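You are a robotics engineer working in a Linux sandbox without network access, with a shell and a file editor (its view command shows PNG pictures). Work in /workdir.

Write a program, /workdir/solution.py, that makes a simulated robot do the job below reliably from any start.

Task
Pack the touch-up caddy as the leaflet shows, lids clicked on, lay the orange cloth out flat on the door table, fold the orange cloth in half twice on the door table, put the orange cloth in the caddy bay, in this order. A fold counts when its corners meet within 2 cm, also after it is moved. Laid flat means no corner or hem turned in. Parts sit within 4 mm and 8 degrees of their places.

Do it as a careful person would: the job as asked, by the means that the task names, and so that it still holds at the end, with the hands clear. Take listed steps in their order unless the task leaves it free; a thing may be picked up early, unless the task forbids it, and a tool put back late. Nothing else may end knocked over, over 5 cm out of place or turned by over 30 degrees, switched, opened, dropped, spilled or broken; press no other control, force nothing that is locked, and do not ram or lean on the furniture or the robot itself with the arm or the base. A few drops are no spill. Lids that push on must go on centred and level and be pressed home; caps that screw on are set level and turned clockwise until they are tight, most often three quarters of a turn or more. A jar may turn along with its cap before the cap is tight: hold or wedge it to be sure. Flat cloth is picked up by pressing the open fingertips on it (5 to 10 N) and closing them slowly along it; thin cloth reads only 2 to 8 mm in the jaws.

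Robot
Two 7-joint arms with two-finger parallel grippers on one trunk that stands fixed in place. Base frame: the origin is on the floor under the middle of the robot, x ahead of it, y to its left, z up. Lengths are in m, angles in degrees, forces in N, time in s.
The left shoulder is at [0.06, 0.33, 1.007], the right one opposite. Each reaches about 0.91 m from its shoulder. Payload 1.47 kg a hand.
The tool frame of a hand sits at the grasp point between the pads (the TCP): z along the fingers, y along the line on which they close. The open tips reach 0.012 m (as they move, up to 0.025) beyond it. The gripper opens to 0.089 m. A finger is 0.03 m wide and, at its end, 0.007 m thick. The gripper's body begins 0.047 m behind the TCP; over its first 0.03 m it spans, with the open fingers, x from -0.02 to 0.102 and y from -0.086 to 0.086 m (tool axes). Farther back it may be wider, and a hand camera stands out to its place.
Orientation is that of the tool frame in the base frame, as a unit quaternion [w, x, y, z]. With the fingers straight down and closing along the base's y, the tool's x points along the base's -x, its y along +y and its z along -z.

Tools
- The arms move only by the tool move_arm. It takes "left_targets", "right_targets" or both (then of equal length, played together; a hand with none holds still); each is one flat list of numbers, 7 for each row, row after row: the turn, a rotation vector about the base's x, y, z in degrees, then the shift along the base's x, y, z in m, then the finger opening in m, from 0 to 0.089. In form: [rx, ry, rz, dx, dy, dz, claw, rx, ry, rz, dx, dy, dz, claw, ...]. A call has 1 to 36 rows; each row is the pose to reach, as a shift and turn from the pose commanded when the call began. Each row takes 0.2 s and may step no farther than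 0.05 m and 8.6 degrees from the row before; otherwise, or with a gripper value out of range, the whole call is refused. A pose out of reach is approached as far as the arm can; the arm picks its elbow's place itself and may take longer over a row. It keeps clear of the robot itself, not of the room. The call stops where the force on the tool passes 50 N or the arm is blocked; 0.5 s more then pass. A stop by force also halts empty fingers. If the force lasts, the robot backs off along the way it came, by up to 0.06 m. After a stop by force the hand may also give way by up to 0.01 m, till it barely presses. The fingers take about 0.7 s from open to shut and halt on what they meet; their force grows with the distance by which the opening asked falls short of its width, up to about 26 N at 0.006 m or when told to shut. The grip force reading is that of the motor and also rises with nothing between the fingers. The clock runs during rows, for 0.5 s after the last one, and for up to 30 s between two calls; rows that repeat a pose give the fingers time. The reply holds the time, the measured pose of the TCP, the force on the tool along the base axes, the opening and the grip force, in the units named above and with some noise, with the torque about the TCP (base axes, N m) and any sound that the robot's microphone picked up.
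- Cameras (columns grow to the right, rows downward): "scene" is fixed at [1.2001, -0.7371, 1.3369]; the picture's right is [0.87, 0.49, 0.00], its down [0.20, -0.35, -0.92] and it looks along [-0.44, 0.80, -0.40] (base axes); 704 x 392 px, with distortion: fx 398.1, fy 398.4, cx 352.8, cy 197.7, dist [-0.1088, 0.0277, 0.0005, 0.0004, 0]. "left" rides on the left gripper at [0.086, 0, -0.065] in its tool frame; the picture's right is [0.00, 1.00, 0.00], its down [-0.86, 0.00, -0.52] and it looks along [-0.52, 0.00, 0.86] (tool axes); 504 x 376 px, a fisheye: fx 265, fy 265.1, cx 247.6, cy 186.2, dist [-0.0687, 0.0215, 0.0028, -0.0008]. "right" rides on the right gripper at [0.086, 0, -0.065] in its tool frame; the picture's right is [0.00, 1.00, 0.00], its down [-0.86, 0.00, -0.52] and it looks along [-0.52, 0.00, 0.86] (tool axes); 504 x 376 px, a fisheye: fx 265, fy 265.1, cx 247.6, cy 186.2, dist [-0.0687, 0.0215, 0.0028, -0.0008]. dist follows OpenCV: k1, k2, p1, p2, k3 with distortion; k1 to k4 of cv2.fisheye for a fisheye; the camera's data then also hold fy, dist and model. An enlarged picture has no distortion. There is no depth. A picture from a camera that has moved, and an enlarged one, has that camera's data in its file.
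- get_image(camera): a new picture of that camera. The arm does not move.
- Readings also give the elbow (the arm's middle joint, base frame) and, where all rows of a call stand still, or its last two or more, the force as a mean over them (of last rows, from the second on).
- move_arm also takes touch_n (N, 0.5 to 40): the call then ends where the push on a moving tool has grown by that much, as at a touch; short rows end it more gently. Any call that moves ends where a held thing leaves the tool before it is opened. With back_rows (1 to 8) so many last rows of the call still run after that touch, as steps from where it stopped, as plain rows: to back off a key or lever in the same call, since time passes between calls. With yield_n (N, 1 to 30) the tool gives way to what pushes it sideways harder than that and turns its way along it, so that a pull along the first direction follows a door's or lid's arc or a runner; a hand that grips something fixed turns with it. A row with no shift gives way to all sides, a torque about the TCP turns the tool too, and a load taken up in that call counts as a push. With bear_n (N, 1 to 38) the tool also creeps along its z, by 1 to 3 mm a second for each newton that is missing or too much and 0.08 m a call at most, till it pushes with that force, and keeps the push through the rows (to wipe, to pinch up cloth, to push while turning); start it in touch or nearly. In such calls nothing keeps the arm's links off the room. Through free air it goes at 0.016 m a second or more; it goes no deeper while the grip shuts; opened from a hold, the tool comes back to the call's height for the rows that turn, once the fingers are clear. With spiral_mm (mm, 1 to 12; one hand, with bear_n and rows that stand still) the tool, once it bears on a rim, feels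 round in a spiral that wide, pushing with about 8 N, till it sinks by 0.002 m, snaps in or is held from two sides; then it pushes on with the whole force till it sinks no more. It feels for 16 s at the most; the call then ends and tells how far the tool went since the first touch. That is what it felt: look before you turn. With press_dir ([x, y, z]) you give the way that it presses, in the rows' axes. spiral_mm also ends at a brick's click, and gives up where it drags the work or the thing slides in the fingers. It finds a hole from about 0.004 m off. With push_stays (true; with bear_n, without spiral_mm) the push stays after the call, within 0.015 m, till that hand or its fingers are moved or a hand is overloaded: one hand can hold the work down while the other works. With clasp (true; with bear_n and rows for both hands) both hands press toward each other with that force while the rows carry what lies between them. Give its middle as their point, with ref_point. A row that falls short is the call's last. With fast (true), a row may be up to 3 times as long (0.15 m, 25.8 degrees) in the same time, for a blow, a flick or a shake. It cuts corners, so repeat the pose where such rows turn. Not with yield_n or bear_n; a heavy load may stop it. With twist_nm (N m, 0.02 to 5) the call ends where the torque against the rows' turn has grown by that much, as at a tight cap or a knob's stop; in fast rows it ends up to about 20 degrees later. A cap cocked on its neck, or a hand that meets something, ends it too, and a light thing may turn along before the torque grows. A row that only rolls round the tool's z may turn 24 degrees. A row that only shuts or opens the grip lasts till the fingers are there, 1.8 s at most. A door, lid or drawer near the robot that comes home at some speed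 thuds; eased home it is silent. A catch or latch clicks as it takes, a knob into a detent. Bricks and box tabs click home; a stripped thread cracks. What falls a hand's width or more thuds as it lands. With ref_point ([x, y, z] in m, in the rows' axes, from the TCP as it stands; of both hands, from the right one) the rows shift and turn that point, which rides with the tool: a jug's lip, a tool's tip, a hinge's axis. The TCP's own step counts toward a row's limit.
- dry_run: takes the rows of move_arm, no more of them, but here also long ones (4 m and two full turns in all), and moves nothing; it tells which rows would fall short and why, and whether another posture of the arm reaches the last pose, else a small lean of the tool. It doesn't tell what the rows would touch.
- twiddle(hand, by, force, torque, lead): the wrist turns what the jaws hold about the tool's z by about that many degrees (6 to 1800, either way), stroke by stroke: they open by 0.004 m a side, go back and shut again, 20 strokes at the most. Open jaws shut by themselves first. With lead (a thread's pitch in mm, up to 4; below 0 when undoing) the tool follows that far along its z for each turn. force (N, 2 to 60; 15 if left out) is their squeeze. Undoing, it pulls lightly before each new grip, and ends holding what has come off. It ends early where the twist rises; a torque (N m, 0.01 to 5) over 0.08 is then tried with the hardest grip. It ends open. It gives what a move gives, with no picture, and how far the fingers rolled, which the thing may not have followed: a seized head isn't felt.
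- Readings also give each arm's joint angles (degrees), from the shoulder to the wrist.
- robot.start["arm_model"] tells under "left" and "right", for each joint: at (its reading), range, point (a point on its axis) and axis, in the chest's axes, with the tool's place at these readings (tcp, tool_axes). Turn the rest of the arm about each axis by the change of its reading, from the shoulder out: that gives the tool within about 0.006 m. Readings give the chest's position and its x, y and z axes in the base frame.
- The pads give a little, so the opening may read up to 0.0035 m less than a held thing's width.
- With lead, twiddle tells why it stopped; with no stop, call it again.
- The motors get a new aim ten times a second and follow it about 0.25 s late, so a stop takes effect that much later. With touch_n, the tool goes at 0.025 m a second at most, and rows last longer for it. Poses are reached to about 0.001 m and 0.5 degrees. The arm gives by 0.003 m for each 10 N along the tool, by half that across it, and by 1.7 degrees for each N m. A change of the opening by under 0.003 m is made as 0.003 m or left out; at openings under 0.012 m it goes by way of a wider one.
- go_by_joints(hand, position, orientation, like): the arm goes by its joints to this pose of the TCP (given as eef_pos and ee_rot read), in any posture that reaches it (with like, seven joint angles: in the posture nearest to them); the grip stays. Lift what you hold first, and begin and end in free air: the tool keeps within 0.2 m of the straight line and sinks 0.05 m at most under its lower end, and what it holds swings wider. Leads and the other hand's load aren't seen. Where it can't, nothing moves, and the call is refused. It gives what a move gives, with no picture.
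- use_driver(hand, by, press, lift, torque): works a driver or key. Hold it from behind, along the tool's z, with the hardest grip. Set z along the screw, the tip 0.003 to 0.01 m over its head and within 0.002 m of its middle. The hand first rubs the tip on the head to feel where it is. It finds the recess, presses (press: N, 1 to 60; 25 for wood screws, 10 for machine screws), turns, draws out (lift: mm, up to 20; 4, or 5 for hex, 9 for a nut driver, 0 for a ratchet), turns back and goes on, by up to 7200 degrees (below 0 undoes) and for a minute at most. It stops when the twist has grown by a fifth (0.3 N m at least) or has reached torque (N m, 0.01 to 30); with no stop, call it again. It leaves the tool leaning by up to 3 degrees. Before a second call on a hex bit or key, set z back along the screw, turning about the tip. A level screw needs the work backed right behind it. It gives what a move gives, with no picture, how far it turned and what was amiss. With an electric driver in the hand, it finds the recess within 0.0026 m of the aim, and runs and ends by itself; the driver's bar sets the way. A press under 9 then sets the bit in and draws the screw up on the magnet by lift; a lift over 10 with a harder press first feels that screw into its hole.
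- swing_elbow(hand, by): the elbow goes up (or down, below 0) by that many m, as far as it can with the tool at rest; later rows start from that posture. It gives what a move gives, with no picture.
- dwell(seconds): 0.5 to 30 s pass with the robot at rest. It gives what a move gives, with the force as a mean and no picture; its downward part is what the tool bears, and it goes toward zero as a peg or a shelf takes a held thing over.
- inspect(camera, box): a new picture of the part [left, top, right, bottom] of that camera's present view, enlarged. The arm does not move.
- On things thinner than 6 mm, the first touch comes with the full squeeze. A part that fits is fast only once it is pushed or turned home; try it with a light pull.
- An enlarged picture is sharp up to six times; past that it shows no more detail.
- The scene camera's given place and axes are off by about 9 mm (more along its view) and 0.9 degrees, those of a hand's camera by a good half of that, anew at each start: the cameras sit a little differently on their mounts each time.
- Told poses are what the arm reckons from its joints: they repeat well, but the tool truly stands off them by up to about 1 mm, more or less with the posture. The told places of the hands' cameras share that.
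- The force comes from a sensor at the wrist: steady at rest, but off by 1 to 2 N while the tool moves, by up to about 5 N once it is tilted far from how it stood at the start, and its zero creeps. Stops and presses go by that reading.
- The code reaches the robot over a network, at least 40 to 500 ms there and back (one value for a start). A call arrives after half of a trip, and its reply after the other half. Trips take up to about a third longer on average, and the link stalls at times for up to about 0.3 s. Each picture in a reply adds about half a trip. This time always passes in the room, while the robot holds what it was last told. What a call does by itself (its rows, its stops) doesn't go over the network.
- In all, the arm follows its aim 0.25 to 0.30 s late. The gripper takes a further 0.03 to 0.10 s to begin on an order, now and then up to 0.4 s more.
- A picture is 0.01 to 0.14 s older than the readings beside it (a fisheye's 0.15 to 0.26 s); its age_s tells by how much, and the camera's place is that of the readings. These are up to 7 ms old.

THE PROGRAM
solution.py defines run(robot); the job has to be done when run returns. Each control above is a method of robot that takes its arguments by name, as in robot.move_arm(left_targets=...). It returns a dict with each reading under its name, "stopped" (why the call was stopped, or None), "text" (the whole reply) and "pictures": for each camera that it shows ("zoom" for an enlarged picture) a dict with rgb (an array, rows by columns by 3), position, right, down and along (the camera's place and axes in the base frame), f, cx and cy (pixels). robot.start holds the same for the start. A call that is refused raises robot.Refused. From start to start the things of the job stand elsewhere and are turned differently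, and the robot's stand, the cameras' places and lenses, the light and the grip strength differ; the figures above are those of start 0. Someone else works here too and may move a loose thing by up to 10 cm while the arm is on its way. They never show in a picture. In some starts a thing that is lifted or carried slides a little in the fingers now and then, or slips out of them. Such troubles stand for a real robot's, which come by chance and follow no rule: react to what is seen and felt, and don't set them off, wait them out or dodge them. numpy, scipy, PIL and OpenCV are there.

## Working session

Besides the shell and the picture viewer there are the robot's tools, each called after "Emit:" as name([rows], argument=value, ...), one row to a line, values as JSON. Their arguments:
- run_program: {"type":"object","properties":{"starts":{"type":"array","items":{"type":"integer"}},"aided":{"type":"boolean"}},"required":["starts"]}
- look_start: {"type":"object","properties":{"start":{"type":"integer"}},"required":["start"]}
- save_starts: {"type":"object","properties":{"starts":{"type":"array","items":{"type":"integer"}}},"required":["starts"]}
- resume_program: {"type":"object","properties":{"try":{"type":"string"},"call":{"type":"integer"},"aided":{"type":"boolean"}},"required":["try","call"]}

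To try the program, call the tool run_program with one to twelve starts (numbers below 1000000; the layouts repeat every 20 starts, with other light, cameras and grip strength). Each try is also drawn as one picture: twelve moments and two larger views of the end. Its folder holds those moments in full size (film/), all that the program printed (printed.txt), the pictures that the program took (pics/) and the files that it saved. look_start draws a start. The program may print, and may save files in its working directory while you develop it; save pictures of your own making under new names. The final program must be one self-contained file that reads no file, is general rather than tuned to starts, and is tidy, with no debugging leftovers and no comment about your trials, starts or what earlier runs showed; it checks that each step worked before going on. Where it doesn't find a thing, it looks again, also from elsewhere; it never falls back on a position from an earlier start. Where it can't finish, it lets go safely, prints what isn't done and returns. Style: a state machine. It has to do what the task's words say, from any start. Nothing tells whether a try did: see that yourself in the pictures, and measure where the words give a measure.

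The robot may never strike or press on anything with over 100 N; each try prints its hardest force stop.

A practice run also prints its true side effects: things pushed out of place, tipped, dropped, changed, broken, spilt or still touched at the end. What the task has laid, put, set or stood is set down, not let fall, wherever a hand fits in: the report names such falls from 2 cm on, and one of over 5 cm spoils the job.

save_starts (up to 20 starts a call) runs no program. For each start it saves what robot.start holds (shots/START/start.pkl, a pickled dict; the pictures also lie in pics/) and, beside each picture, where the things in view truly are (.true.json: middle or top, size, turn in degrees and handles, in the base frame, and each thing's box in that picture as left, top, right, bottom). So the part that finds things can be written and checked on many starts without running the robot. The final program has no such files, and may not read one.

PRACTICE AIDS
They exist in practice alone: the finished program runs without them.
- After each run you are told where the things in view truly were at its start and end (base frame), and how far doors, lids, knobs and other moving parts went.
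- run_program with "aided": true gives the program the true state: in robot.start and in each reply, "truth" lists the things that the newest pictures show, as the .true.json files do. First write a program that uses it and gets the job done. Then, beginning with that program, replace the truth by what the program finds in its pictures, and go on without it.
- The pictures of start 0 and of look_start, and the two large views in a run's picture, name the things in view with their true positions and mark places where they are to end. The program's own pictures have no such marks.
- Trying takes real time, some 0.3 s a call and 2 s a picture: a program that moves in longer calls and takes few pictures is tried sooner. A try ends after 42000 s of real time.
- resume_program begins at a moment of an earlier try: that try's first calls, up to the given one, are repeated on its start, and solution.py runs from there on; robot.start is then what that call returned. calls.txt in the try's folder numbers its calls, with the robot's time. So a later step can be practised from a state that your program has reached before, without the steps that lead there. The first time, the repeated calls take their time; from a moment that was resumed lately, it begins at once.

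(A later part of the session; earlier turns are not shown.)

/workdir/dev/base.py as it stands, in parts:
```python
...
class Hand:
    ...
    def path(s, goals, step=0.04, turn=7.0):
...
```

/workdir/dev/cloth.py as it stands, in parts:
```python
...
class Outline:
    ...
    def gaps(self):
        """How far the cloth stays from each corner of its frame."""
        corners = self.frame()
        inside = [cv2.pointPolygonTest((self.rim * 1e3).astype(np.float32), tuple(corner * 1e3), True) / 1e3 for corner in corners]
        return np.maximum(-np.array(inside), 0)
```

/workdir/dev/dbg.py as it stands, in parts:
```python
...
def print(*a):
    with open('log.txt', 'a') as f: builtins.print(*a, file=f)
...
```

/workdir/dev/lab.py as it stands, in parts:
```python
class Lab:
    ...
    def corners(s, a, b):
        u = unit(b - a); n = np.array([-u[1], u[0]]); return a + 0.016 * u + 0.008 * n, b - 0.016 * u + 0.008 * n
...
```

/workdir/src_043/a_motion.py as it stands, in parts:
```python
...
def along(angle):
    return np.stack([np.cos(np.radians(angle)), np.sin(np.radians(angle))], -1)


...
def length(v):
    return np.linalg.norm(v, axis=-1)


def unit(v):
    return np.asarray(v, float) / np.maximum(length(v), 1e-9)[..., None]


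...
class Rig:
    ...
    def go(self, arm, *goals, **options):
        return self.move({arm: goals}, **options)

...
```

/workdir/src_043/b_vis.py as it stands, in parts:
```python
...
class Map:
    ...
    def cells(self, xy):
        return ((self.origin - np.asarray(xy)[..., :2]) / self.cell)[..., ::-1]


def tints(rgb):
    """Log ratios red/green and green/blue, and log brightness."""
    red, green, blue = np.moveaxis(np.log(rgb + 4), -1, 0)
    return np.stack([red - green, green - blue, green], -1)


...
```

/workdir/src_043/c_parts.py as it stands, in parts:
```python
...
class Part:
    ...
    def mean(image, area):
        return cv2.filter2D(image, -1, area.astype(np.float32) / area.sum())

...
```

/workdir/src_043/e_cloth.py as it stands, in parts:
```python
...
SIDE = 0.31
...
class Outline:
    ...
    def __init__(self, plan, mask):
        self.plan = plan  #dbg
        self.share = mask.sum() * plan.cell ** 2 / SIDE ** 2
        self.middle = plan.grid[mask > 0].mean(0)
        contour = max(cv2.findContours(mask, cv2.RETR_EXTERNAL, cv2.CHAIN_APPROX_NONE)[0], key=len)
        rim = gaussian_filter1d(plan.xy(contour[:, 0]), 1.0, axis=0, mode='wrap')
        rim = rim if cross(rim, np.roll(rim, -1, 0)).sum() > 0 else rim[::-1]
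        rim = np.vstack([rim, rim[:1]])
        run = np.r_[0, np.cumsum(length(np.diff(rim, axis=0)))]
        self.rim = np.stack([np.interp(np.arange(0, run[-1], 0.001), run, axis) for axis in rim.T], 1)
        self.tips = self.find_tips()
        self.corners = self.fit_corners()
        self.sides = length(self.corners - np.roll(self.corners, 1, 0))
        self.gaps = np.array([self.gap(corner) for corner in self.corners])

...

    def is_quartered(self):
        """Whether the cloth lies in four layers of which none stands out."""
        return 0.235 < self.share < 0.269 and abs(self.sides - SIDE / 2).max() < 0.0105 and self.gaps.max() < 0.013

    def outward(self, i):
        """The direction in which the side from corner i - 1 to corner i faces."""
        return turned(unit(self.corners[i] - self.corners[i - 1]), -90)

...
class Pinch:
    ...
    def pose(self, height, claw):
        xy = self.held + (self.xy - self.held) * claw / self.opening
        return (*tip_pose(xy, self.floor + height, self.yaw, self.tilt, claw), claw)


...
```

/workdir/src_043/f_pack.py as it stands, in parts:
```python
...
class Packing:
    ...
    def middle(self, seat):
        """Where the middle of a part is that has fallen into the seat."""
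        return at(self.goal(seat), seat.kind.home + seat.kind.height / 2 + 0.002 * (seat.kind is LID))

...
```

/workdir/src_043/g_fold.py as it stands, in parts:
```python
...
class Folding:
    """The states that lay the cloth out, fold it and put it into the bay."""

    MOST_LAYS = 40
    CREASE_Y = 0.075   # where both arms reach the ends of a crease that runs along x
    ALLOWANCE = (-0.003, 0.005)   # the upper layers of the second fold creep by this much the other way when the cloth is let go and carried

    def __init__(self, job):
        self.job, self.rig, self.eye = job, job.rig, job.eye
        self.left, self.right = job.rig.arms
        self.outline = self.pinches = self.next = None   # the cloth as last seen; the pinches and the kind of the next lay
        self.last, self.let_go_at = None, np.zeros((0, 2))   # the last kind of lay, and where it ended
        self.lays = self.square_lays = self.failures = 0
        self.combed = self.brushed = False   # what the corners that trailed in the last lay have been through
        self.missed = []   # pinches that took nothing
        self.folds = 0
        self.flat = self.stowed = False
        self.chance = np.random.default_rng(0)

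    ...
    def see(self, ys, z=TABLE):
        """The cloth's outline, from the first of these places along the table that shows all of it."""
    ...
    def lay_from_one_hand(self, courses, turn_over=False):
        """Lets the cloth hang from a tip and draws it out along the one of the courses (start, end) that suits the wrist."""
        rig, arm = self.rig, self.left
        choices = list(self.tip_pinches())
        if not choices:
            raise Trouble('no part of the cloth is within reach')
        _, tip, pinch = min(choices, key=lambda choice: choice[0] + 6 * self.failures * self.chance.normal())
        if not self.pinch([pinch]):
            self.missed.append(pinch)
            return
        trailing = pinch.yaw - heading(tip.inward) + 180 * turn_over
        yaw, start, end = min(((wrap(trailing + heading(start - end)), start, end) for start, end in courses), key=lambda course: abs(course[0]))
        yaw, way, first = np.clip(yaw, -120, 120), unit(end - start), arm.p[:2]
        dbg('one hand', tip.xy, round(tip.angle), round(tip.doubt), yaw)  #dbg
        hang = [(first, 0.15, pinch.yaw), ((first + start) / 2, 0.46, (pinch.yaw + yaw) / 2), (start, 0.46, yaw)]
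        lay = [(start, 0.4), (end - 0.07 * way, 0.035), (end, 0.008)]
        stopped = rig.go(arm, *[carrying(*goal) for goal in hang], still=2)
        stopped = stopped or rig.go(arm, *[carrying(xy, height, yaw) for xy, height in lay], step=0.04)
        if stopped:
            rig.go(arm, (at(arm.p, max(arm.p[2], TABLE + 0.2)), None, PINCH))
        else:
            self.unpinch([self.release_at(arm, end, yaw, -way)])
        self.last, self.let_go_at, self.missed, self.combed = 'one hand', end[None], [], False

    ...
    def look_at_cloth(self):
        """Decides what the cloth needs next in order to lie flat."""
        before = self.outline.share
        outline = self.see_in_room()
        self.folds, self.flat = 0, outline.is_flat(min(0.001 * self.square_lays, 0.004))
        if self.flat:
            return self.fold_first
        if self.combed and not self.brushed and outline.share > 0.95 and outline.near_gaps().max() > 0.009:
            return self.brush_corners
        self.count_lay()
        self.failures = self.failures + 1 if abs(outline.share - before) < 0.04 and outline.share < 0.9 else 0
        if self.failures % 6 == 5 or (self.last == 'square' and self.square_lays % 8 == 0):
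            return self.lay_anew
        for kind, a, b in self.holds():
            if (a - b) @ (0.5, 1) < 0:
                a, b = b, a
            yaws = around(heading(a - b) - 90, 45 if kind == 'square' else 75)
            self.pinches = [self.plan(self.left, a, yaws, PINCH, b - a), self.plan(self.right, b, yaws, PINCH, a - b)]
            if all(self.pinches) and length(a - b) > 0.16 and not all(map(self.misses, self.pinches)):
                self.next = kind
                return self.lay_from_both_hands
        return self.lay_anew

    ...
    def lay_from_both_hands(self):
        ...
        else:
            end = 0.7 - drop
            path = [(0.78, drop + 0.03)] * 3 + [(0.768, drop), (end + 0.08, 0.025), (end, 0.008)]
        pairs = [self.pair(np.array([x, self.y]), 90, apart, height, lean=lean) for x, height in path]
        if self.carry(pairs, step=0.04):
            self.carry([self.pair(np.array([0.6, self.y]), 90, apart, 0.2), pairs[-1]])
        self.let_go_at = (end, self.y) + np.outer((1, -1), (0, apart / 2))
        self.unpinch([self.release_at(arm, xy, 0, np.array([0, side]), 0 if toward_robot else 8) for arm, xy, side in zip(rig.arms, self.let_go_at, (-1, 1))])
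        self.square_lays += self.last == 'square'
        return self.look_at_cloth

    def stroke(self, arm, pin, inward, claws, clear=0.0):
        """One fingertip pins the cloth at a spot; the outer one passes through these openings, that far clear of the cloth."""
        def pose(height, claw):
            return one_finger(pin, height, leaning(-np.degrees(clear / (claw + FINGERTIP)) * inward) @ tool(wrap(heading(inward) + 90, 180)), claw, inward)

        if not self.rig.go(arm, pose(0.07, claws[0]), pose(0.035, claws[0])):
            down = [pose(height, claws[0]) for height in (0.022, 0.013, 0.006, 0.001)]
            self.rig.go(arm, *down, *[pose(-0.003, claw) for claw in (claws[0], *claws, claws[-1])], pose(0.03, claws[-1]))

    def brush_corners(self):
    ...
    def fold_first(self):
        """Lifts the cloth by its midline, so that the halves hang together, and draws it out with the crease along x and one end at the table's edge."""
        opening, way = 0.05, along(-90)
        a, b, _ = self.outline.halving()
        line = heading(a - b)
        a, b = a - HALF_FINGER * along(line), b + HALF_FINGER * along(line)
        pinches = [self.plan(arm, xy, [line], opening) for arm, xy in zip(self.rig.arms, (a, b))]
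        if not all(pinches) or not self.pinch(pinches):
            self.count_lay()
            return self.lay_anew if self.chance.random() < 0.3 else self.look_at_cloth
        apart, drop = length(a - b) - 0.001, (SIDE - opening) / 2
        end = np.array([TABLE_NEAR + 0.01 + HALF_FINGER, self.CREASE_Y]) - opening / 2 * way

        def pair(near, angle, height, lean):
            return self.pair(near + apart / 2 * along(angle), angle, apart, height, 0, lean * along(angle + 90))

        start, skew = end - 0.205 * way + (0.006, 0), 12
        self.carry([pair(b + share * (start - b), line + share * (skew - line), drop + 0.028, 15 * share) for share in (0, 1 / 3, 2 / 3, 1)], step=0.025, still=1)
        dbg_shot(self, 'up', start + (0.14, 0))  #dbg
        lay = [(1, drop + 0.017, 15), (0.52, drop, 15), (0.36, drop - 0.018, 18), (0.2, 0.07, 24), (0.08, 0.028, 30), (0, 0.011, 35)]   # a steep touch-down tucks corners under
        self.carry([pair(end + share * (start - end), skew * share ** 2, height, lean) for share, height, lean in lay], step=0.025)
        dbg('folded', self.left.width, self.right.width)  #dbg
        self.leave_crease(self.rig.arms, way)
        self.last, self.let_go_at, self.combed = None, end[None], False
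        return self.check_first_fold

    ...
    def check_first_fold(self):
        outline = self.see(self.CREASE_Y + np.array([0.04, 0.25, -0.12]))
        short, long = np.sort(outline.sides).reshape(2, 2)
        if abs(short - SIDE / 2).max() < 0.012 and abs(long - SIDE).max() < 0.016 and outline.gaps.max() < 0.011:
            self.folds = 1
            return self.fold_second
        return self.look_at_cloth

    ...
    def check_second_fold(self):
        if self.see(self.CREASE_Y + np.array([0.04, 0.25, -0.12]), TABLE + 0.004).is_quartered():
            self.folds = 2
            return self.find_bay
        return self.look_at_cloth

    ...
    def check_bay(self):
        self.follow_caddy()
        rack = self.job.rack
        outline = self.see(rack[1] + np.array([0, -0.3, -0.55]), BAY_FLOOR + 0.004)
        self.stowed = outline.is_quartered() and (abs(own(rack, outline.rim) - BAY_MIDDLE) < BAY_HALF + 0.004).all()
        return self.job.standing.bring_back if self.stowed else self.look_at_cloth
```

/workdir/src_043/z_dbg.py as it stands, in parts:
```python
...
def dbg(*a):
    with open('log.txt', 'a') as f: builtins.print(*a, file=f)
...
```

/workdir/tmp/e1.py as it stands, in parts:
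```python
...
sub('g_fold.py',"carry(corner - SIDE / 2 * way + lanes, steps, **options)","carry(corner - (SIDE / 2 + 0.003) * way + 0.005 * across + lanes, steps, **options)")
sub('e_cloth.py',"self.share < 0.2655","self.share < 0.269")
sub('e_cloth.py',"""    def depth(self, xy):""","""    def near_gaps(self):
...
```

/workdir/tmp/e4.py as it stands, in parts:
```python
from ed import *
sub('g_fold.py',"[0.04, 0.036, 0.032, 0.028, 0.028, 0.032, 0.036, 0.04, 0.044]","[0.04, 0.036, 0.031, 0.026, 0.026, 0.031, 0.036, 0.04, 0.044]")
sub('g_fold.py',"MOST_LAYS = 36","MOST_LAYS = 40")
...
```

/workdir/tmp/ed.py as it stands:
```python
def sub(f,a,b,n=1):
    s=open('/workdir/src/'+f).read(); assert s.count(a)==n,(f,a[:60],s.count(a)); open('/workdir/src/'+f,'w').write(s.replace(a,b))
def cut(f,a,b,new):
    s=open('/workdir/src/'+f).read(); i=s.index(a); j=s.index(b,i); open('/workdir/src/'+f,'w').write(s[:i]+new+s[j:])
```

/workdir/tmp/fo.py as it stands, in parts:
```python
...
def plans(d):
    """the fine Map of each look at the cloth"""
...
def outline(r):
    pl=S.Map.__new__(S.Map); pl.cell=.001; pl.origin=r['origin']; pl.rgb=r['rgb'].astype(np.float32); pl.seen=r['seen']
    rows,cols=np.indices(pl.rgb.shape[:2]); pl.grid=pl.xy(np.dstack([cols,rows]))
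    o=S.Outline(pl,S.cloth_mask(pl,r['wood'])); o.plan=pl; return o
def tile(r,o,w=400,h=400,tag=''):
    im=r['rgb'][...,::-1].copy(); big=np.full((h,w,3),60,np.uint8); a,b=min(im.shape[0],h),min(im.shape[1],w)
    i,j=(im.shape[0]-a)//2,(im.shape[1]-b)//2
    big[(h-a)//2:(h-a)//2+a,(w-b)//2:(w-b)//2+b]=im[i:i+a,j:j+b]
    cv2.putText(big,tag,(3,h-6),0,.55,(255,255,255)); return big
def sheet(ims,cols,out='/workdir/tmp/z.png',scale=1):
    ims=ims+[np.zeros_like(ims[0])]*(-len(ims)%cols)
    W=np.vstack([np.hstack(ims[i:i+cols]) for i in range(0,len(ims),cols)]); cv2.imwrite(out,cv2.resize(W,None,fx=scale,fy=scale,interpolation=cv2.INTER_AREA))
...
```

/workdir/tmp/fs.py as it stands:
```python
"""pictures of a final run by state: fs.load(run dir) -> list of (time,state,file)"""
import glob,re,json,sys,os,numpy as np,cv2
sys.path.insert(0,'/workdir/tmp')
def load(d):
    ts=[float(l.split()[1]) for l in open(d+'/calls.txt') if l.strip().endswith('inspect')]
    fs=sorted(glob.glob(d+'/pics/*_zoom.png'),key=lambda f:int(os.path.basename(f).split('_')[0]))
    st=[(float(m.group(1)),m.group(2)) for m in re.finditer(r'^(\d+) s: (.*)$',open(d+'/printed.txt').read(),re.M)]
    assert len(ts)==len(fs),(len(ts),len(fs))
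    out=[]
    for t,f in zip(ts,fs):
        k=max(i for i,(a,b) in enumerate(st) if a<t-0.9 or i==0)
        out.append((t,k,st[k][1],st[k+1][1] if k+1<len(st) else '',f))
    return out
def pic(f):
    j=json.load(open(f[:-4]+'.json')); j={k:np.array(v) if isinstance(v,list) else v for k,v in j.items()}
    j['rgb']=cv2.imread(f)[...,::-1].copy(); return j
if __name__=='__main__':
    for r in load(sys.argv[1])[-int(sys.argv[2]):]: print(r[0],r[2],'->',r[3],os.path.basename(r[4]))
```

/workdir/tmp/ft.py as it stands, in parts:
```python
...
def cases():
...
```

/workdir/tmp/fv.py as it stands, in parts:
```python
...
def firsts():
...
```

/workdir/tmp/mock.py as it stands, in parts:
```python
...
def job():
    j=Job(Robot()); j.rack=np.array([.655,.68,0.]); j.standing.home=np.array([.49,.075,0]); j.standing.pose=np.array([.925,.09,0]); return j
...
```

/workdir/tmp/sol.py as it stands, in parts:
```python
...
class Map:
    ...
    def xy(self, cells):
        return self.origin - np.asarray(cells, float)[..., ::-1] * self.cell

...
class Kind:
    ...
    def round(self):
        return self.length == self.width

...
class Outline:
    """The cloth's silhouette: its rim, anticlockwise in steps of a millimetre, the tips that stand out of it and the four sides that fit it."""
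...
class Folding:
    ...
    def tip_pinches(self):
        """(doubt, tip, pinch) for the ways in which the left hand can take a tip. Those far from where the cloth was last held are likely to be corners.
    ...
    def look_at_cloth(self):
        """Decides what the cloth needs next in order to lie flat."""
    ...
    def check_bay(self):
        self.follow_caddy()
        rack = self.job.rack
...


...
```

```bash
cd /workdir/tmp; cat > e44.py <<'E'
from ed import *
sub('e_cloth.py',"""        self.plan = plan  #dbg
        self.share""","""        self.plan, self.mask = plan, mask
        self.share""")
sub('e_cloth.py',"""    def is_quartered(self):
        \"\"\"Whether the cloth lies in four layers of which none stands out.\"\"\"
        return 0.235 < self.share < 0.269 and abs(self.sides - SIDE / 2).max() < 0.0105 and self.gaps.max() < 0.013
""","""    def top_reaches(self, angle):
        \"\"\"Whether the top layer reaches the corner in a direction. Where it does not, its hem shows inside the rim, or its upturned tip shines pale.\"\"\"
        plan, i = self.plan, (self.corners @ along(angle)).argmax()
        ways = unit(self.corners[[i - 1, i - 3]] - self.corners[i])
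        tint, inner = tints(plan.rgb), cv2.distanceTransform(self.mask, cv2.DIST_L2, 3) * plan.cell > 0.005
        colour = cv2.GaussianBlur(tint[..., :2].sum(2), (0, 0), 1)[inner & (length(plan.grid - self.corners[i]) < 0.04)]
        run, inset = np.mgrid[0.025:0.07:0.001, 0:0.04:0.001][..., None]

        def hem_inset(way, inward):
            lines = [self.corners[i] + run * way + (inset + slope * run) * inward for slope in np.arange(-0.24, 0.09, 0.02)]
            samples = np.array([cv2.remap(np.dstack([tint[..., 2], inner]), plan.cells(line).astype(np.float32), None, cv2.INTER_LINEAR) for line in lines])
            contrast = abs(np.median(gaussian_filter1d(samples[..., 0], 1, axis=2, order=2) * samples[..., 1], 1)).max(0)
            return inset[0, contrast.argmax(), 0] * (contrast.max() > 0.016)

        dbg('top', colour.size and np.median(colour) - colour.min(), hem_inset(*ways), hem_inset(*ways[::-1]))  #dbg
        return colour.size > 0 and np.median(colour) - colour.min() < 0.25 and np.hypot(hem_inset(*ways), hem_inset(*ways[::-1])) < 0.0145

    def is_halved(self):
        \"\"\"Whether the cloth lies in two layers whose corners meet on its left side. The ends of the crease may be dented.\"\"\"
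        (short, long), loose = np.sort(self.sides).reshape(2, 2), self.corners[:, 1] > self.middle[1]
        fits = abs(short - SIDE / 2).max() < 0.012 and abs(long - SIDE).max() < 0.016 and (self.gaps < np.where(loose, 0.011, 0.018)).all()
        return fits and self.top_reaches(45) and self.top_reaches(135)

    def is_quartered(self, loose):
        \"\"\"Whether the cloth lies in four layers of which none stands out, and whose corners meet in that direction.\"\"\"
        return 0.235 < self.share < 0.269 and abs(self.sides - SIDE / 2).max() < 0.0105 and self.gaps.max() < 0.013 and self.top_reaches(loose)
""")
sub('g_fold.py',"""        outline = self.see(self.CREASE_Y + np.array([0.04, 0.25, -0.12]))
        short, long = np.sort(outline.sides).reshape(2, 2)
        if abs(short - SIDE / 2).max() < 0.012 and abs(long - SIDE).max() < 0.016 and outline.gaps.max() < 0.011:
""","""        if self.see(self.CREASE_Y + np.array([0.04, 0.25, -0.12])).is_halved():
""")
sub('g_fold.py',"TABLE + 0.004).is_quartered():","TABLE + 0.004).is_quartered(45):")
sub('g_fold.py',"outline.is_quartered() and","outline.is_quartered(rack[2] - 45) and")
sub('g_fold.py',"MOST_LAYS = 40","MOST_LAYS = 75")
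sub('g_fold.py',"""        self.lays = self.square_lays = self.failures = 0
""","""        self.lays = self.square_lays = 0
        self.failures = self.streak = 0   # lays in a row that gained nothing; square lays since the cloth was last started afresh
""")
sub('g_fold.py',"(self.last == 'square' and self.square_lays % 8 == 0):","self.streak >= (8 if outline.gaps.max() > 0.015 else 12):")
sub('g_fold.py',"""        self.square_lays += self.last == 'square'
""","""        self.square_lays += self.last == 'square'
        self.streak += self.last == 'square'
""")
sub('g_fold.py',"self.last, self.let_go_at, self.missed, self.combed = 'one hand', end[None], [], False","self.last, self.let_go_at, self.missed, self.combed, self.streak = 'one hand', end[None], [], False, 0")
sub('g_fold.py',"self.last, self.let_go_at, self.combed = None, end[None], False","self.last, self.let_go_at, self.combed, self.streak = None, end[None], False, 0")
sub('g_fold.py','''the outer one passes through these openings, that far clear of the cloth."""''','''the outer one passes through these openings, that far clear of the cloth.

        The fingers narrow once they are lifted, so that cloth which is stretched between them comes off."""''')
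sub('g_fold.py',"""            self.rig.go(arm, *down, *[pose(-0.003, claw) for claw in (claws[0], *claws, claws[-1])], pose(0.03, claws[-1]))
""","""            self.rig.go(arm, *down, *[pose(-0.003, claw) for claw in (claws[0], *claws, claws[-1])], pose(0.03, claws[-1]), (None, None))
            self.rig.go(arm, (None, None, 0.6 * claws[-1]), still=3)
""")
E
python e44.py; cd ..; cat mk.sh; ./mk.sh final; cat > tmp/fw.py <<'E'
import sys; sys.path.insert(0,'/workdir/tmp')
from fv import *
import time
for c in firsts():
    o=c['o']; t=''
    if c['C'] is not None:
        for w in ((1,1),(-1,1)):
            i=(o.corners@w).argmax(); q=c['C'][S.length(c['C'][:,:2]-o.corners[i]).argsort()[:2]]; t+='%d '%(S.length(q[0]-q[1])*1e3)
    print(c['tag'],t,int(o.is_halved()),int(o.top_reaches(45)),int(o.top_reaches(135)),end=' | ')
print()
for c in cases():
    t0=time.time(); o=c['o']; a=-45 if c['bay'] else 45; print(c['tag'],int(c['spread']),int(o.is_quartered(a)),int(o.top_reaches(a)),end=' | ')
print(time.time()-t0)
E
python tmp/fw.py
```

```text
#!/bin/bash
# mk.sh [experiment files]: dev build;  mk.sh final: without debug lines
cd /workdir
if [ "$1" = final ]; then cat src/[a-h]_*.py | grep -v '#dbg' > solution.py; else cat src/[a-h]_*.py src/z_dbg.py "$@" > solution.py; fi
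python -m py_compile solution.py
200/5 2 2  1 1 1 | 200/20 10 28  0 1 0 | 201/8 20 21  0 1 1 | 201/14 10 6  0 1 0 | 201/17 12 10  0 1 1 | 202/15 5 1  1 1 1 | 204/14 7 17  0 0 1 | 206/8 5 4  1 1 1 | 206/33 6 25  1 1 1 | 208/9 9 2  0 1 0 | 209/21 3 3  1 1 1 | 210/9 1 16  1 1 1 | 212/8 2 20  1 1 1 | 213/11 4 4  1 1 1 | 215/8 7 3  1 1 1 | 216/10 7 4  1 1 1 | 216/26 4 10  0 0 1 | 200/0 2 2  1 1 1 | 200/0 2 2  1 1 1 | 300/11 3 5  1 1 1 | 302/15 2 6  1 1 1 | 303/7 2 4  1 1 1 | 305/8 3 6  0 1 0 | 305/13 2 4  1 1 1 | 307/10 16 4  0 1 1 | 307/22 10 14  1 1 1 | 309/11 5 5  0 1 1 | 314/13 8 7  1 1 1 | 318/6 4 6  1 1 1 | 1001/7  1 1 1 | 1004/13  1 1 1 | 1006/8  1 1 1 | 1009/10  0 0 1 | 1010/14  0 1 1 | 1010/31  1 1 1 | 1011/10  0 0 1 | 1011/20  0 1 0 | 1011/47  0 1 0 | 1012/10  0 1 1 | 1012/26  1 1 1 | 1013/10  1 1 1 | 1015/11  1 1 1 | 1016/15  1 1 1 | 1017/16  1 1 1 | 1019/13  0 1 1 | 1019/21  0 0 1 | 
200/s12 28 0 1 | 200/s27 33 0 0 | 200/b33 41 0 1 | 202/s22 35 0 0 | 204/s21 30 0 0 | 206/s15 29 0 0 | 206/b21 38 0 0 | 206/s40 40 0 0 | 209/s28 32 0 1 | 210/s16 27 0 0 | 210/b22 30 0 0 | 212/s15 166 0 1 | 213/s18 34 0 0 | 215/s15 29 0 0 | 215/b21 41 0 0 | 216/s17 31 0 1 | 216/s33 33 0 1 | 216/b39 70 0 1 | 200/s7 32 0 0 | 200/s9 5 1 1 | 300/s17 14 1 1 | 300/b23 20 1 1 | 302/s21 12 1 1 | 302/b27 15 1 1 | 303/s13 7 1 1 | 303/b19 11 1 1 | 305/s19 10 1 1 | 305/b25 9 1 1 | 307/s28 15 1 1 | 307/b34 15 1 1 | 314/s19 18 1 1 | 314/b25 20 1 1 | 318/s12 11 1 1 | 318/b18 12 1 1 | 1001/s 6 1 1 | 1001/b 6 1 1 | 1004/s 13 1 1 | 1004/b 13 1 1 | 1006/s 13 1 1 | 1006/b 13 1 1 | 1009/s 9 1 1 | 1009/b 9 1 1 | 1010/s 17 1 1 | 1010/b 17 1 1 | 1011/s 16 1 1 | 1011/b 16 1 1 | 1012/s 6 1 1 | 1012/b 6 1 1 | 1013/s 10 1 1 | 1013/b 10 1 1 | 1015/s 9 1 1 | 1015/b 9 1 1 | 1016/s 6 1 1 | 1016/b 6 1 1 | 1019/s 29 0 0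 | 1019/b 29 0 0 | 0.0044362545013427734
```

```bash
cd /workdir/tmp; cat > e45.py <<'E'
from ed import *
cut('e_cloth.py',"    def top_reaches(self, angle):","    def outward(self, i):",'''    def inner(self):
        return cv2.distanceTransform(self.mask, cv2.DIST_L2, 3) * self.plan.cell > 0.005

    def shortfall(self, angle):
        """By how much the top layer falls short of the corner in a direction, judged by hems that show inside the rim."""
        i = (self.corners @ along(angle)).argmax()
        ways, insets = unit(self.corners[[i - 1, i - 3]] - self.corners[i]), []
        image = np.dstack([np.log(self.plan.rgb[..., :2] + 4).mean(2), self.inner()])
        run, inset = np.mgrid[0.025:0.07:0.001, 0:0.04:0.001][..., None]
        for way, inward in (ways, ways[::-1]):
            lines = [self.corners[i] + run * way + (inset + slope * run) * inward for slope in np.arange(-0.24, 0.09, 0.02)]
            light, counts = np.moveaxis([cv2.remap(image, self.plan.cells(line).astype(np.float32), None, cv2.INTER_LINEAR) for line in lines], -1, 0)
            contrast = abs(np.median(gaussian_filter1d(light, 1, axis=2, order=2) * counts, 1)).max(0)
            insets.append(inset[0, contrast.argmax(), 0] * (contrast.max() > 0.016))
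        return length(insets)

    def sheen(self, angle):
        """How much paler than the rest the palest spot is at the corner in a direction. A tip that is turned up shines."""
        close = length(self.plan.grid - self.corners[(self.corners @ along(angle)).argmax()]) < 0.04
        redness = cv2.GaussianBlur(tints(self.plan.rgb)[..., :2].sum(2), (0, 0), 1)[close & self.inner()]
        return np.median(redness) - redness.min()

    def is_halved(self):
        """Whether the cloth lies in two layers whose corners meet on its left side. The ends of the crease may be dented."""
        (short, long), loose = np.sort(self.sides).reshape(2, 2), self.corners[:, 1] > self.middle[1]
        fits = abs(short - SIDE / 2).max() < 0.012 and abs(long - SIDE).max() < 0.016 and (self.gaps < np.where(loose, 0.011, 0.018)).all()
        return fits and max(self.shortfall(45), self.shortfall(135)) < 0.0145

    def is_quartered(self, loose):
        """Whether the cloth lies in four layers of which none stands out, and whose corners meet in that direction."""
        fits = 0.235 < self.share < 0.269 and abs(self.sides - SIDE / 2).max() < 0.0105 and self.gaps.max() < 0.013
        return fits and self.shortfall(loose) < 0.0145 and self.sheen(loose) < 0.25

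''')
E
python e45.py; cd ..; grep -n "def outward" src/e_cloth.py; ./mk.sh final; cat > tmp/fw.py <<'E'
import sys; sys.path.insert(0,'/workdir/tmp')
from fv import *
for c in firsts():
    o=c['o']; t=''
    if c['C'] is not None:
        for w in ((1,1),(-1,1)):
            i=(o.corners@w).argmax(); q=c['C'][S.length(c['C'][:,:2]-o.corners[i]).argsort()[:2]]; t+='%d '%(S.length(q[0]-q[1])*1e3)
    print(c['tag'],t,'ok' if o.is_halved() else 'NO','%d %d'%(o.shortfall(45)*1e3,o.shortfall(135)*1e3),end=' | ')
print('\n')
for c in cases():
    o=c['o']; a=-45 if c['bay'] else 45
    if c['tag'][0]!='2' or len(sys.argv)>1: print(c['tag'],int(c['spread']),'ok' if o.is_quartered(a) else 'NO','%d %.2f'%(o.shortfall(a)*1e3,o.sheen(a)),end=' | ')
E
python tmp/fw.py 1
```

```text
159:    def outward(self, i):
200/5 2 2  ok 0 0 | 200/20 10 28  ok 0 8 | 201/8 20 21  NO 13 0 | 201/14 10 6  ok 0 0 | 201/17 12 10  NO 0 0 | 202/15 5 1  ok 0 0 | 204/14 7 17  ok 0 0 | 206/8 5 4  ok 0 0 | 206/33 6 25  ok 0 0 | 208/9 9 2  NO 0 0 | 209/21 3 3  ok 0 0 | 210/9 1 16  ok 0 6 | 212/8 2 20  ok 0 0 | 213/11 4 4  ok 0 0 | 215/8 7 3  ok 0 0 | 216/10 7 4  ok 0 0 | 216/26 4 10  NO 39 0 | 200/0 2 2  ok 0 0 | 200/0 2 2  ok 0 0 | 300/11 3 5  ok 0 0 | 302/15 2 6  ok 0 0 | 303/7 2 4  ok 0 0 | 305/8 3 6  NO 0 0 | 305/13 2 4  ok 0 5 | 307/10 16 4  NO 0 0 | 307/22 10 14  ok 0 7 | 309/11 5 5  NO 0 0 | 314/13 8 7  ok 0 0 | 318/6 4 6  ok 0 0 | 1001/7  ok 0 0 | 1004/13  ok 0 0 | 1006/8  ok 0 0 | 1009/10  ok 0 0 | 1010/14  NO 14 0 | 1010/31  ok 0 0 | 1011/10  NO 0 0 | 1011/20  NO 0 28 | 1011/47  NO 0 21 | 1012/10  NO 0 6 | 1012/26  ok 0 5 | 1013/10  ok 0 0 | 1015/11  ok 0 0 | 1016/15  ok 0 0 | 1017/16  ok 4 0 | 1019/13  NO 0 9 | 1019/21  ok 0 5 | 

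200/s12 28 NO 0 0.03 | 200/s27 33 NO 9 0.31 | 200/b33 41 NO 0 0.08 | 202/s22 35 NO 39 0.19 | 204/s21 30 NO 2 0.56 | 206/s15 29 NO 19 0.47 | 206/b21 38 NO 19 0.20 | 206/s40 40 NO 16 0.38 | 209/s28 32 NO 0 0.06 | 210/s16 27 NO 0 0.48 | 210/b22 30 NO 0 0.41 | 212/s15 166 NO 0 0.06 | 213/s18 34 NO 18 0.63 | 215/s15 29 NO 14 0.48 | 215/b21 41 NO 11 0.34 | 216/s17 31 NO 0 0.14 | 216/s33 33 NO 0 0.06 | 216/b39 70 NO 0 0.08 | 200/s7 32 NO 15 0.57 | 200/s9 5 ok 0 0.03 | 300/s17 14 ok 0 0.07 | 300/b23 20 ok 5 0.04 | 302/s21 12 ok 7 0.07 | 302/b27 15 ok 5 0.08 | 303/s13 7 ok 4 0.22 | 303/b19 11 ok 5 0.14 | 305/s19 10 ok 0 0.06 | 305/b25 9 ok 6 0.05 | 307/s28 15 ok 0 0.08 | 307/b34 15 ok 7 0.07 | 314/s19 18 ok 11 0.18 | 314/b25 20 ok 12 0.19 | 318/s12 11 ok 5 0.06 | 318/b18 12 ok 7 0.13 | 1001/s 6 ok 0 0.05 | 1001/b 6 ok 0 0.09 | 1004/s 13 ok 12 0.09 | 1004/b 13 ok 8 0.04 | 1006/s 13 ok 0 0.02 | 1006/b 13 ok 7 0.05 | 1009/s 9 ok 5 0.03 | 1009/b 9 ok 0 0.06 | 1010/s 17 ok 11 0.09 | 1010/b 17 ok 6 0.17 | 1011/s 16 ok 0 0.04 | 1011/b 16 ok 0 0.08 | 1012/s 6 ok 0 0.03 | 1012/b 6 ok 0 0.07 | 1013/s 10 ok 0 0.02 | 1013/b 10 ok 0 0.04 | 1015/s 9 ok 0 0.10 | 1015/b 9 ok 0 0.08 | 1016/s 6 ok 0 0.02 | 1016/b 6 ok 0 0.02 | 1019/s 29 NO 0 0.51 | 1019/b 29 NO 5 0.42 | 
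```

```bash
cd /workdir/tmp; python - <<'E'
from ed import *
sub('e_cloth.py',"* counts, 1)).max(0)\n","* counts, 1)).max(0)[:-3]\n")
sub('e_cloth.py',"self.sheen(loose) < 0.25","self.sheen(loose) < 0.28")
E
cd ..; ./mk.sh final; python tmp/fw.py | tr '|' '\n' | grep -E "216/26|1011/|1019/|1010/" | tr '\n' '|'; echo; for s in 206 210 215; do grep -A7 "^SEE.*check_bay" runs/034_start$s/log.txt | cut -c1-150 | head -8; echo; done; python - <<'E'
import sys,glob; sys.path.insert(0,'/workdir/tmp')
from fo import *
ims=[]
for s,a,b in((1010,15,24),(1012,11,20),(1011,22,31),(1015,3,9),(1019,14,17)):
    R=plans('/workdir/runs/043_start%d'%s)
    for i in range(a,b): ims.append(tile(R[i],None,480,360,'%d/%d %s'%(s,i,R[i]['next'][:9])))
sheet(ims,6,scale=.62)
E
```

```text
 216/26 4 10  ok 0 0 | 1010/14  NO 14 0 | 1010/31  ok 0 0 | 1011/10  NO 0 0 | 1011/20  NO 0 28 | 1011/47  NO 0 21 | 1019/13  NO 0 9 | 1019/21  ok 0 5 | 1010/s 17 ok 11 0.09 | 1010/b 17 ok 6 0.17 | 1011/s 16 ok 0 0.04 | 1011/b 16 ok 0 0.08 | 1019/s 29 NO 0 0.51 | 1019/b 29 NO 5 0.42 |
SEE 21 check_bay None t 302.3 share 0.265 sides [150. 156. 164. 171.] gaps [ 1.  4. 19.  2.] 0.27 d [15. 39. 26. 30. 18. 13.] z [ 4. 13.  1.  1.]
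> bring_back 302.3
DONE 50
> look_at_cloth 302.3
  elbow left [-7.6, -15.9, 33.0, 89.7, -2.4, 80.3, 26.2]
  -> [21.0, -13.0, 11.4, 89.6, -11.1, 81.0, 32.3]
SEE 22 look_at_cloth None t 306.3 share 0.275 sides [153. 161. 167. 174.] gaps [ 0.  7. 19.  2.] 0.27 d [15. 39. 26. 30. 18. 13.] z [ 4. 13.  1.  1.]
> lay_anew 306.3

SEE 22 check_bay None t 299.9 share 0.276 sides [155. 173. 162. 168.] gaps [ 1. 14. 13.  6.] 0.28 d [16. 26.  7. 22. 23. 31.] z [ 1.  1. 20.  1.]
> bring_back 299.9
DONE 49
> look_at_cloth 299.9
SEE 23 look_at_cloth None t 302.7 share 0.292 sides [158. 180. 165. 174.] gaps [ 1. 14. 14.  7.] 0.28 d [16. 26.  7. 22. 23. 31.] z [ 1.  1. 20.  1.]
> lay_anew 302.7
pinch None [([0.524, 0.312], 46, 0, 0.0015)]
one hand [0.477 0.357] 98 3 0.0

SEE 21 check_bay None t 1209.0 share 0.280 sides [154. 168. 158. 176.] gaps [2. 2. 7. 3.] 0.28 d [12. 42. 37. 34. 27. 14.] z [1. 3. 1. 2.]
> bring_back 1209.0
DONE 111
UNDONE ['packing the black lid', 'packing the walnut marker', 'putting the leaflet back'] 1209.0 111
```

View /workdir/tmp/z.png

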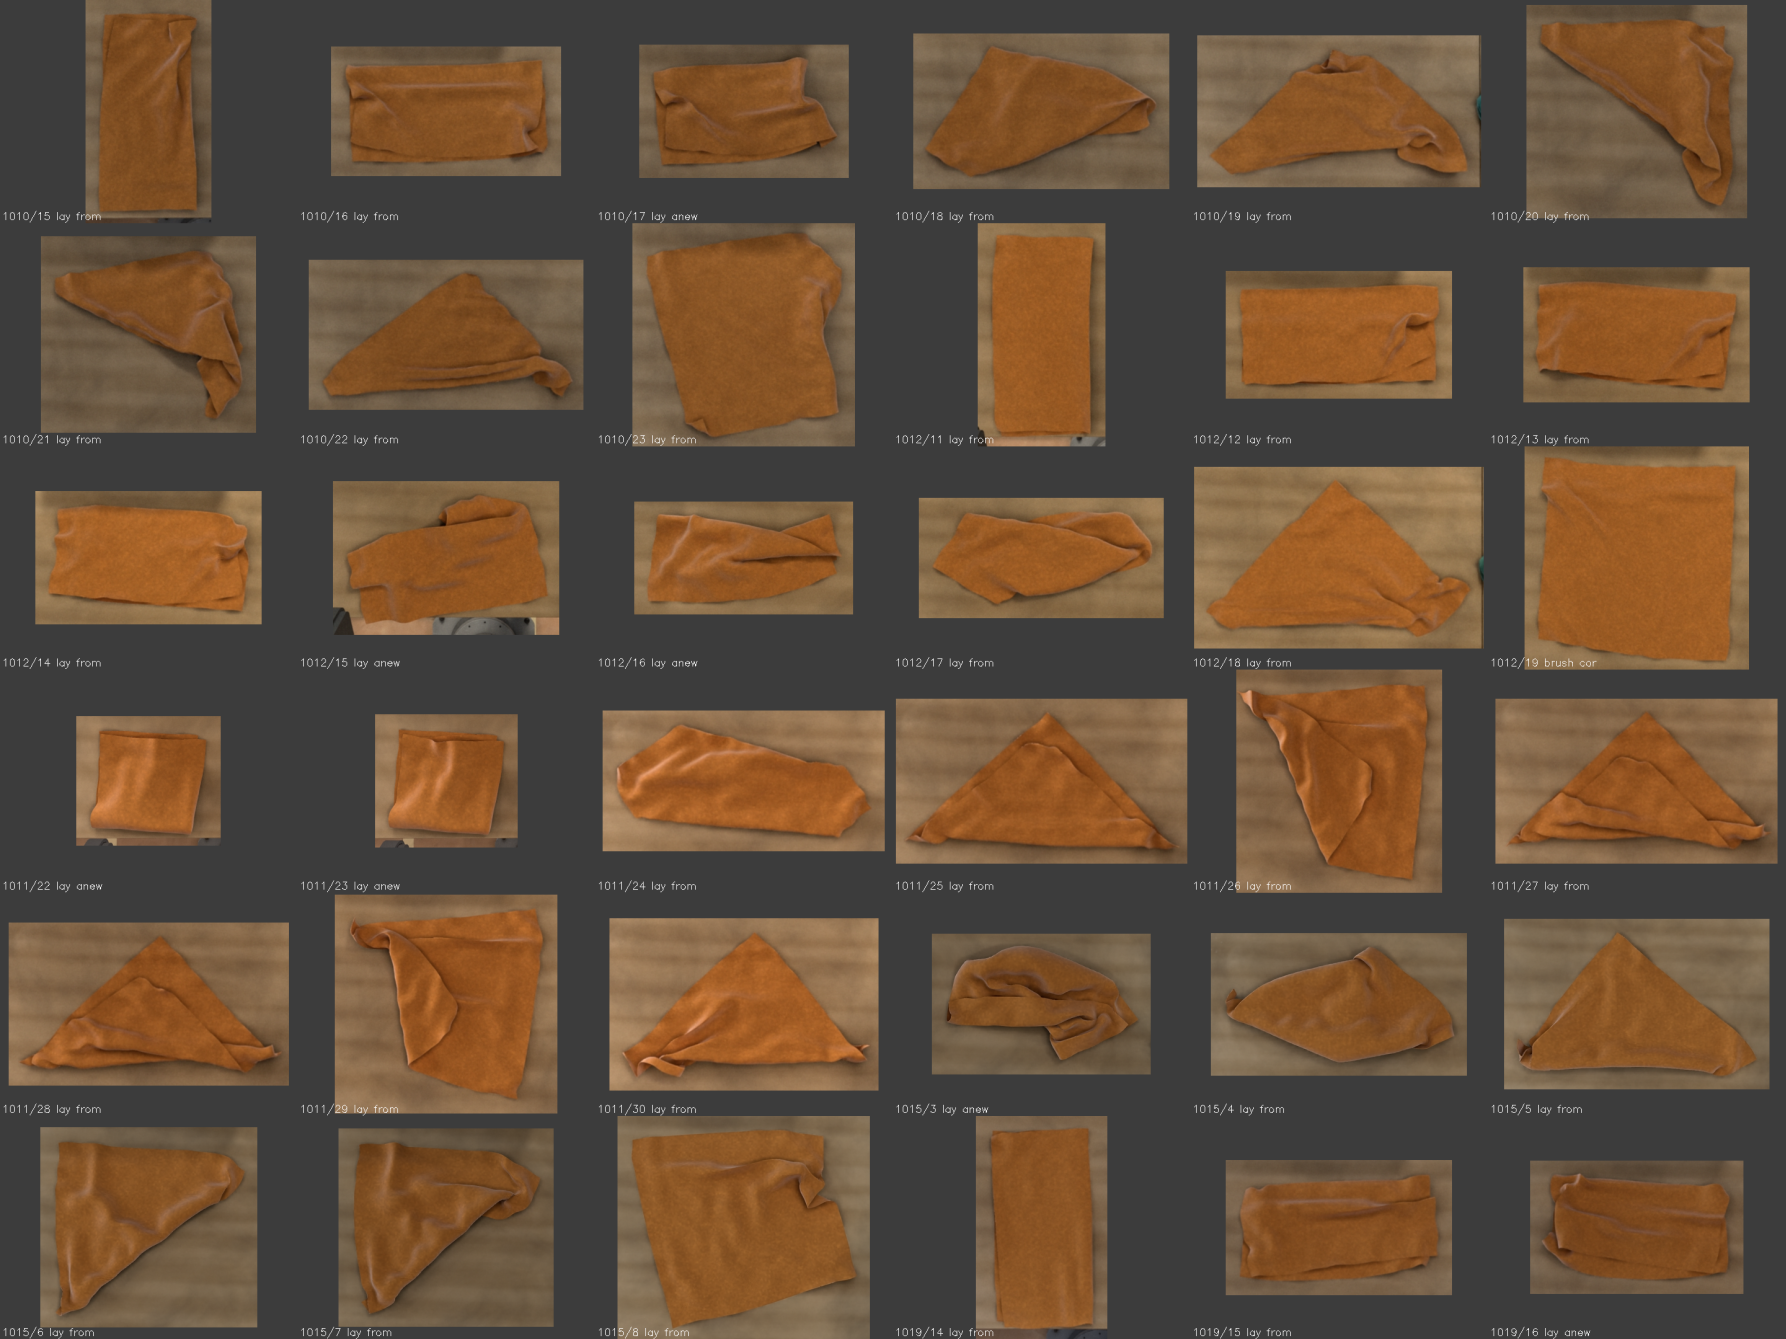

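```bash
cd /workdir/tmp; python - <<'E'
from ed import *
sub('g_fold.py',"""        if self.failures % 6 == 5 or self.streak >= (8 if outline.gaps.max() > 0.015 else 12):
""","""        if self.failures % 6 == 5 or self.streak >= (8 if outline.gaps.max() > 0.015 else 12) or (self.last is None and outline.share < 0.6):
""")
E
cd ..; ./mk.sh final; grep -n -A14 "def obstacles" src/f_pack.py; sed -n 1,30p src/f_pack.py; grep -n -A8 "^class Seat" src/*.py; cat tmp/mk3.py | head -50
```

```text
45:    def obstacles(self, but=None):
46-        return np.vstack([caddy_cloud(self.job.rack)] + [part.cloud() for part in self.known() if part is not but])
47-
48-    def travel(self, p, R, claw, *then, **options):
49-        """Rises over the parts and goes to a pose, turning the way round that the wrist can."""
50-        high = at(self.arm.p, max(self.arm.p[2], 1.0))
51-        halfway = tool(*(angles(self.arm.R) + angles(R)) / 2)
52-        return self.rig.go(self.arm, (high, None), ((high + p) / 2, halfway), (p, R, claw), *then, **options)
53-
54-    # ---- looking
55-
56-    def look_down(self, xy, half, z, yaw=10.0):
57-        """A close view from straight above a spot."""
58-        self.travel(*self.eye.pose(at(xy, 1.11), yaw, 28), 0.07, still=1)
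59-        return self.eye.look(xy, half, z)


# ---------------------------------------------------------------- the job, as states that each return the next one

@dataclass(eq=False)
class Seat:
    kind: Kind
    colour: str
    spot: np.ndarray   # in the rack's frame
    tries: int = 0
    filled: bool = False


class Packing:
    """The states that find the caddy and pack it."""

    PECKS = np.vstack([np.zeros((1, 2)), 0.0011 * along(np.arange(0, 360, 60)), 0.002 * along(np.arange(15, 360, 36))])

    def __init__(self, job):
        self.job, self.rig, self.eye, self.arm = job, job.rig, job.eye, job.rig.left
        self.seats, self.loose, self.strays = [], [], []
        self.doubtful, self.overview = [], None    # parts that are not where they were; the view that showed it
        self.seat = self.way = None                # the seat being filled, and how
        self.span = self.opening = self.load = self.held = None   # of the part in the hand
        self.refused = []                          # where lids that did not go on were set down
        self.missed = []                           # where parts could not be taken
        self.facing = UP                           # the top of the stray part that was set down last
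        self.let_go_at = None                      # where a part was last set down
        self.vain_looks = self.rescues = self.snaps = 0
        self.chance = np.random.default_rng(0)
src/f_pack.py:6:class Seat:
src/f_pack.py-7-    kind: Kind
src/f_pack.py-8-    colour: str
src/f_pack.py-9-    spot: np.ndarray   # in the rack's frame
src/f_pack.py-10-    tries: int = 0
src/f_pack.py-11-    filled: bool = False
src/f_pack.py-12-
src/f_pack.py-13-
src/f_pack.py-14-class Packing:
from mock import *
sol.table_edge=lambda *a:.37; n=Counter()
for k,d in enumerate(outlines(sys.argv[1])):
    o=d['o']; j=job(); F=j.folding; F.outline=o; F.see=lambda *a:o; F.last=d['last']; F.eye.look=lambda *a:None; F.find_corner=lambda c,a:c; F.failures=k%3; F.combed=F.last in('hem','square'); F.square_lays=k%5+1; F.follow_caddy=lambda:None
    st=F.look_at_cloth(); n[st.__name__,F.next]+=1; r0=j.rig.robot.rows; st()
    if st.__name__=='brush_corners': print(d['id'],(o.near_gaps()*1e3).round(),j.rig.robot.rows-r0, F.look_at_cloth().__name__, [p.xy.round(2) for p in F.pinches or () if p])
    if .5<o.share<.54 and o.gaps.max()<.011: F.fold_second(); F.take_folded(); F.stow()
print(n)
```

```bash
cd /workdir; cp solution.py tmp/sol.py; cd tmp; cat mock.py | head -40; timeout 500 python mk3.py '037_*' | tail -3; cat > mk4.py <<'E'
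from mock import *
import fo
for s in (1019,1009,1012):
    R=fo.plans('/workdir/runs/043_start%d'%s); r=R[-1]; o0=fo.outline(r); o=sol.Outline(o0.plan,o0.mask)
    j=job(); F=j.folding; yc={1019:.5,1009:.4,1012:.45}[s]; j.rack=np.array([.655,yc+.18,0]); j.standing.home=np.array([.52,yc-.42,0]); j.standing.pose=np.array([.925,yc-.405,0])
    F.outline=o; F.see=lambda *a:o; F.follow_caddy=lambda:None; F.last=None; F.let_go_at=np.array([[.39,.1]])
    print(s,F.check_bay().__name__); st=F.look_at_cloth(); print(st.__name__,[(round(d),p.xy.round(3).tolist(),p.floor,round(p.yaw),p.tilt) for d,t,p in sorted(F.tip_pinches(),key=lambda c:c[0])[:4]]); print(st().__name__)
E
python mk4.py; cd ..; python -m pyflakes solution.py 2>/dev/null; grep -n "dbg" solution.py; awk 'length>180' solution.py | wc -l
```

```text
import sys,glob,pickle; sys.path.insert(0,'/workdir/tmp')
import sol
from sol import *
class Robot:
    class Refused(Exception): pass
    def __init__(s):
        s.pose={a:[np.array([.42,y,1.17]),tool(0,30),.089] for a,y in (('left',.4),('right',-.3))}; s.start=s.reply(); s.rows=0
    def reply(s):
        r={'stopped':None,'text':'','time_s':0}
        for a,(p,R,w) in s.pose.items():
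            x,y,z,q=Rot.from_matrix(R).as_quat(); r.update({a+'_ee_rot':[q,x,y,z],a+'_eef_pos':p,a+'_width':max(w,.003),a+'_contact_force':[0,0,0],a+'_joint angles':[0]*7})
        return r
    def move_arm(s,left_targets=None,right_targets=None,**o):
        for a,t in (('left',left_targets),('right',right_targets)):
            if t: r=np.array(t).reshape(-1,7)[-1]; p,R,_=s.pose[a]; s.pose[a]=[p+r[3:6],Rot.from_rotvec(r[:3],degrees=True).as_matrix()@R,r[6]]
        s.rows+=len(left_targets or right_targets)//7; return s.reply()
def outlines(pat):
    for f in sorted(glob.glob('/workdir/runs/%s/outlines.pkl'%pat)):
        h=open(f,'rb')
        while True:
            try: d=pickle.load(h)
            except EOFError: break
            plan=Map.__new__(Map); plan.cell=.001; plan.origin=d['origin']; plan.rgb=d['rgb'].astype(np.float32); r,c=np.indices(plan.rgb.shape[:2]); plan.grid=plan.xy(np.dstack([c,r])); plan.seen=cv2.erode((plan.rgb.max(2)>0).astype(np.uint8),np.ones((7,7),np.uint8))>0
            d['id']='%s/%d'%(f.split('/')[-2],d['n']); d['o']=Outline(plan,cloth_mask(plan,d['wood'])); yield d
def job():
    j=Job(Robot()); j.rack=np.array([.655,.68,0.]); j.standing.home=np.array([.49,.075,0]); j.standing.pose=np.array([.925,.09,0]); return j
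if __name__=='__main__':
    log=[]; sol.dbg=lambda *a:log.append(a); sol.dbg_move=sol.dbg_near=sol.dbg_shot=sol.dbg_save=lambda *a:None; sol.table_edge=lambda *a:.37; n=Counter()
    for d in outlines('030_*'):
        o=d['o']; j=job(); F=j.folding; F.outline=o; F.see=lambda *a:o; F.last=d['last']; F.eye.look=lambda *a:None
        st=F.look_at_cloth(); n[st.__name__]+=1; log.clear(); st()
        if st.__name__=='stroke_corners': print(d['id'],[(a[1],round(a[3]*1e3),a[5],a[6]) for a in log])
        if st.__name__=='fold_first': F.take_overhang({F.left:np.array([.4,.15]),F.right:np.array([.4,.03])}); F.take_overhang({F.left:np.array([.4,.1])}); F.stow()
    print(n)
037_start314/10 [14.  0.  0.  5.] 46 lay_from_both_hands [array([ 0.7 , -0.03]), array([ 0.45, -0.03])]
037_start317/10 [ 7. 16.  0.  0.] 45 lay_from_both_hands [array([ 0.67, -0.04]), array([ 0.42, -0.05])]
Counter({('lay_anew', None): 81, ('lay_from_both_hands', 'square'): 37, ('lay_from_both_hands', 'hem'): 26, ('brush_corners', None): 19, ('lay_from_both_hands', 'diagonal'): 16, ('fold_first', None): 11})
1019 look_at_cloth
lay_anew [(-152, [0.565, 0.72], np.float64(0.885), -45, np.float64(0.0)), (-147, [0.565, 0.72], np.float64(0.885), 0, np.float64(0.0)), (-147, [0.565, 0.72], np.float64(0.885), 90, np.float64(0.0)), (-143, [0.503, 0.719], np.float64(0.885), 45, np.float64(0.0))]
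look_at_cloth
1009 bring_back
lay_anew [(-121, [0.566, 0.621], np.float64(0.885), -42, np.float64(0.0)), (-117, [0.501, 0.621], np.float64(0.885), 46, np.float64(0.0)), (-116, [0.566, 0.621], np.float64(0.885), 3, np.float64(0.0)), (-116, [0.566, 0.621], np.float64(0.885), -87, np.float64(0.0))]
look_at_cloth
1012 bring_back
lay_anew [(-129, [0.498, 0.671], np.float64(0.885), 44, np.float64(0.0)), (-126, [0.56, 0.672], np.float64(0.885), -48, np.float64(0.0)), (-124, [0.498, 0.671], np.float64(0.885), 89, np.float64(0.0)), (-124, [0.498, 0.671], np.float64(0.885), -1, np.float64(0.0))]
look_at_cloth
0
```

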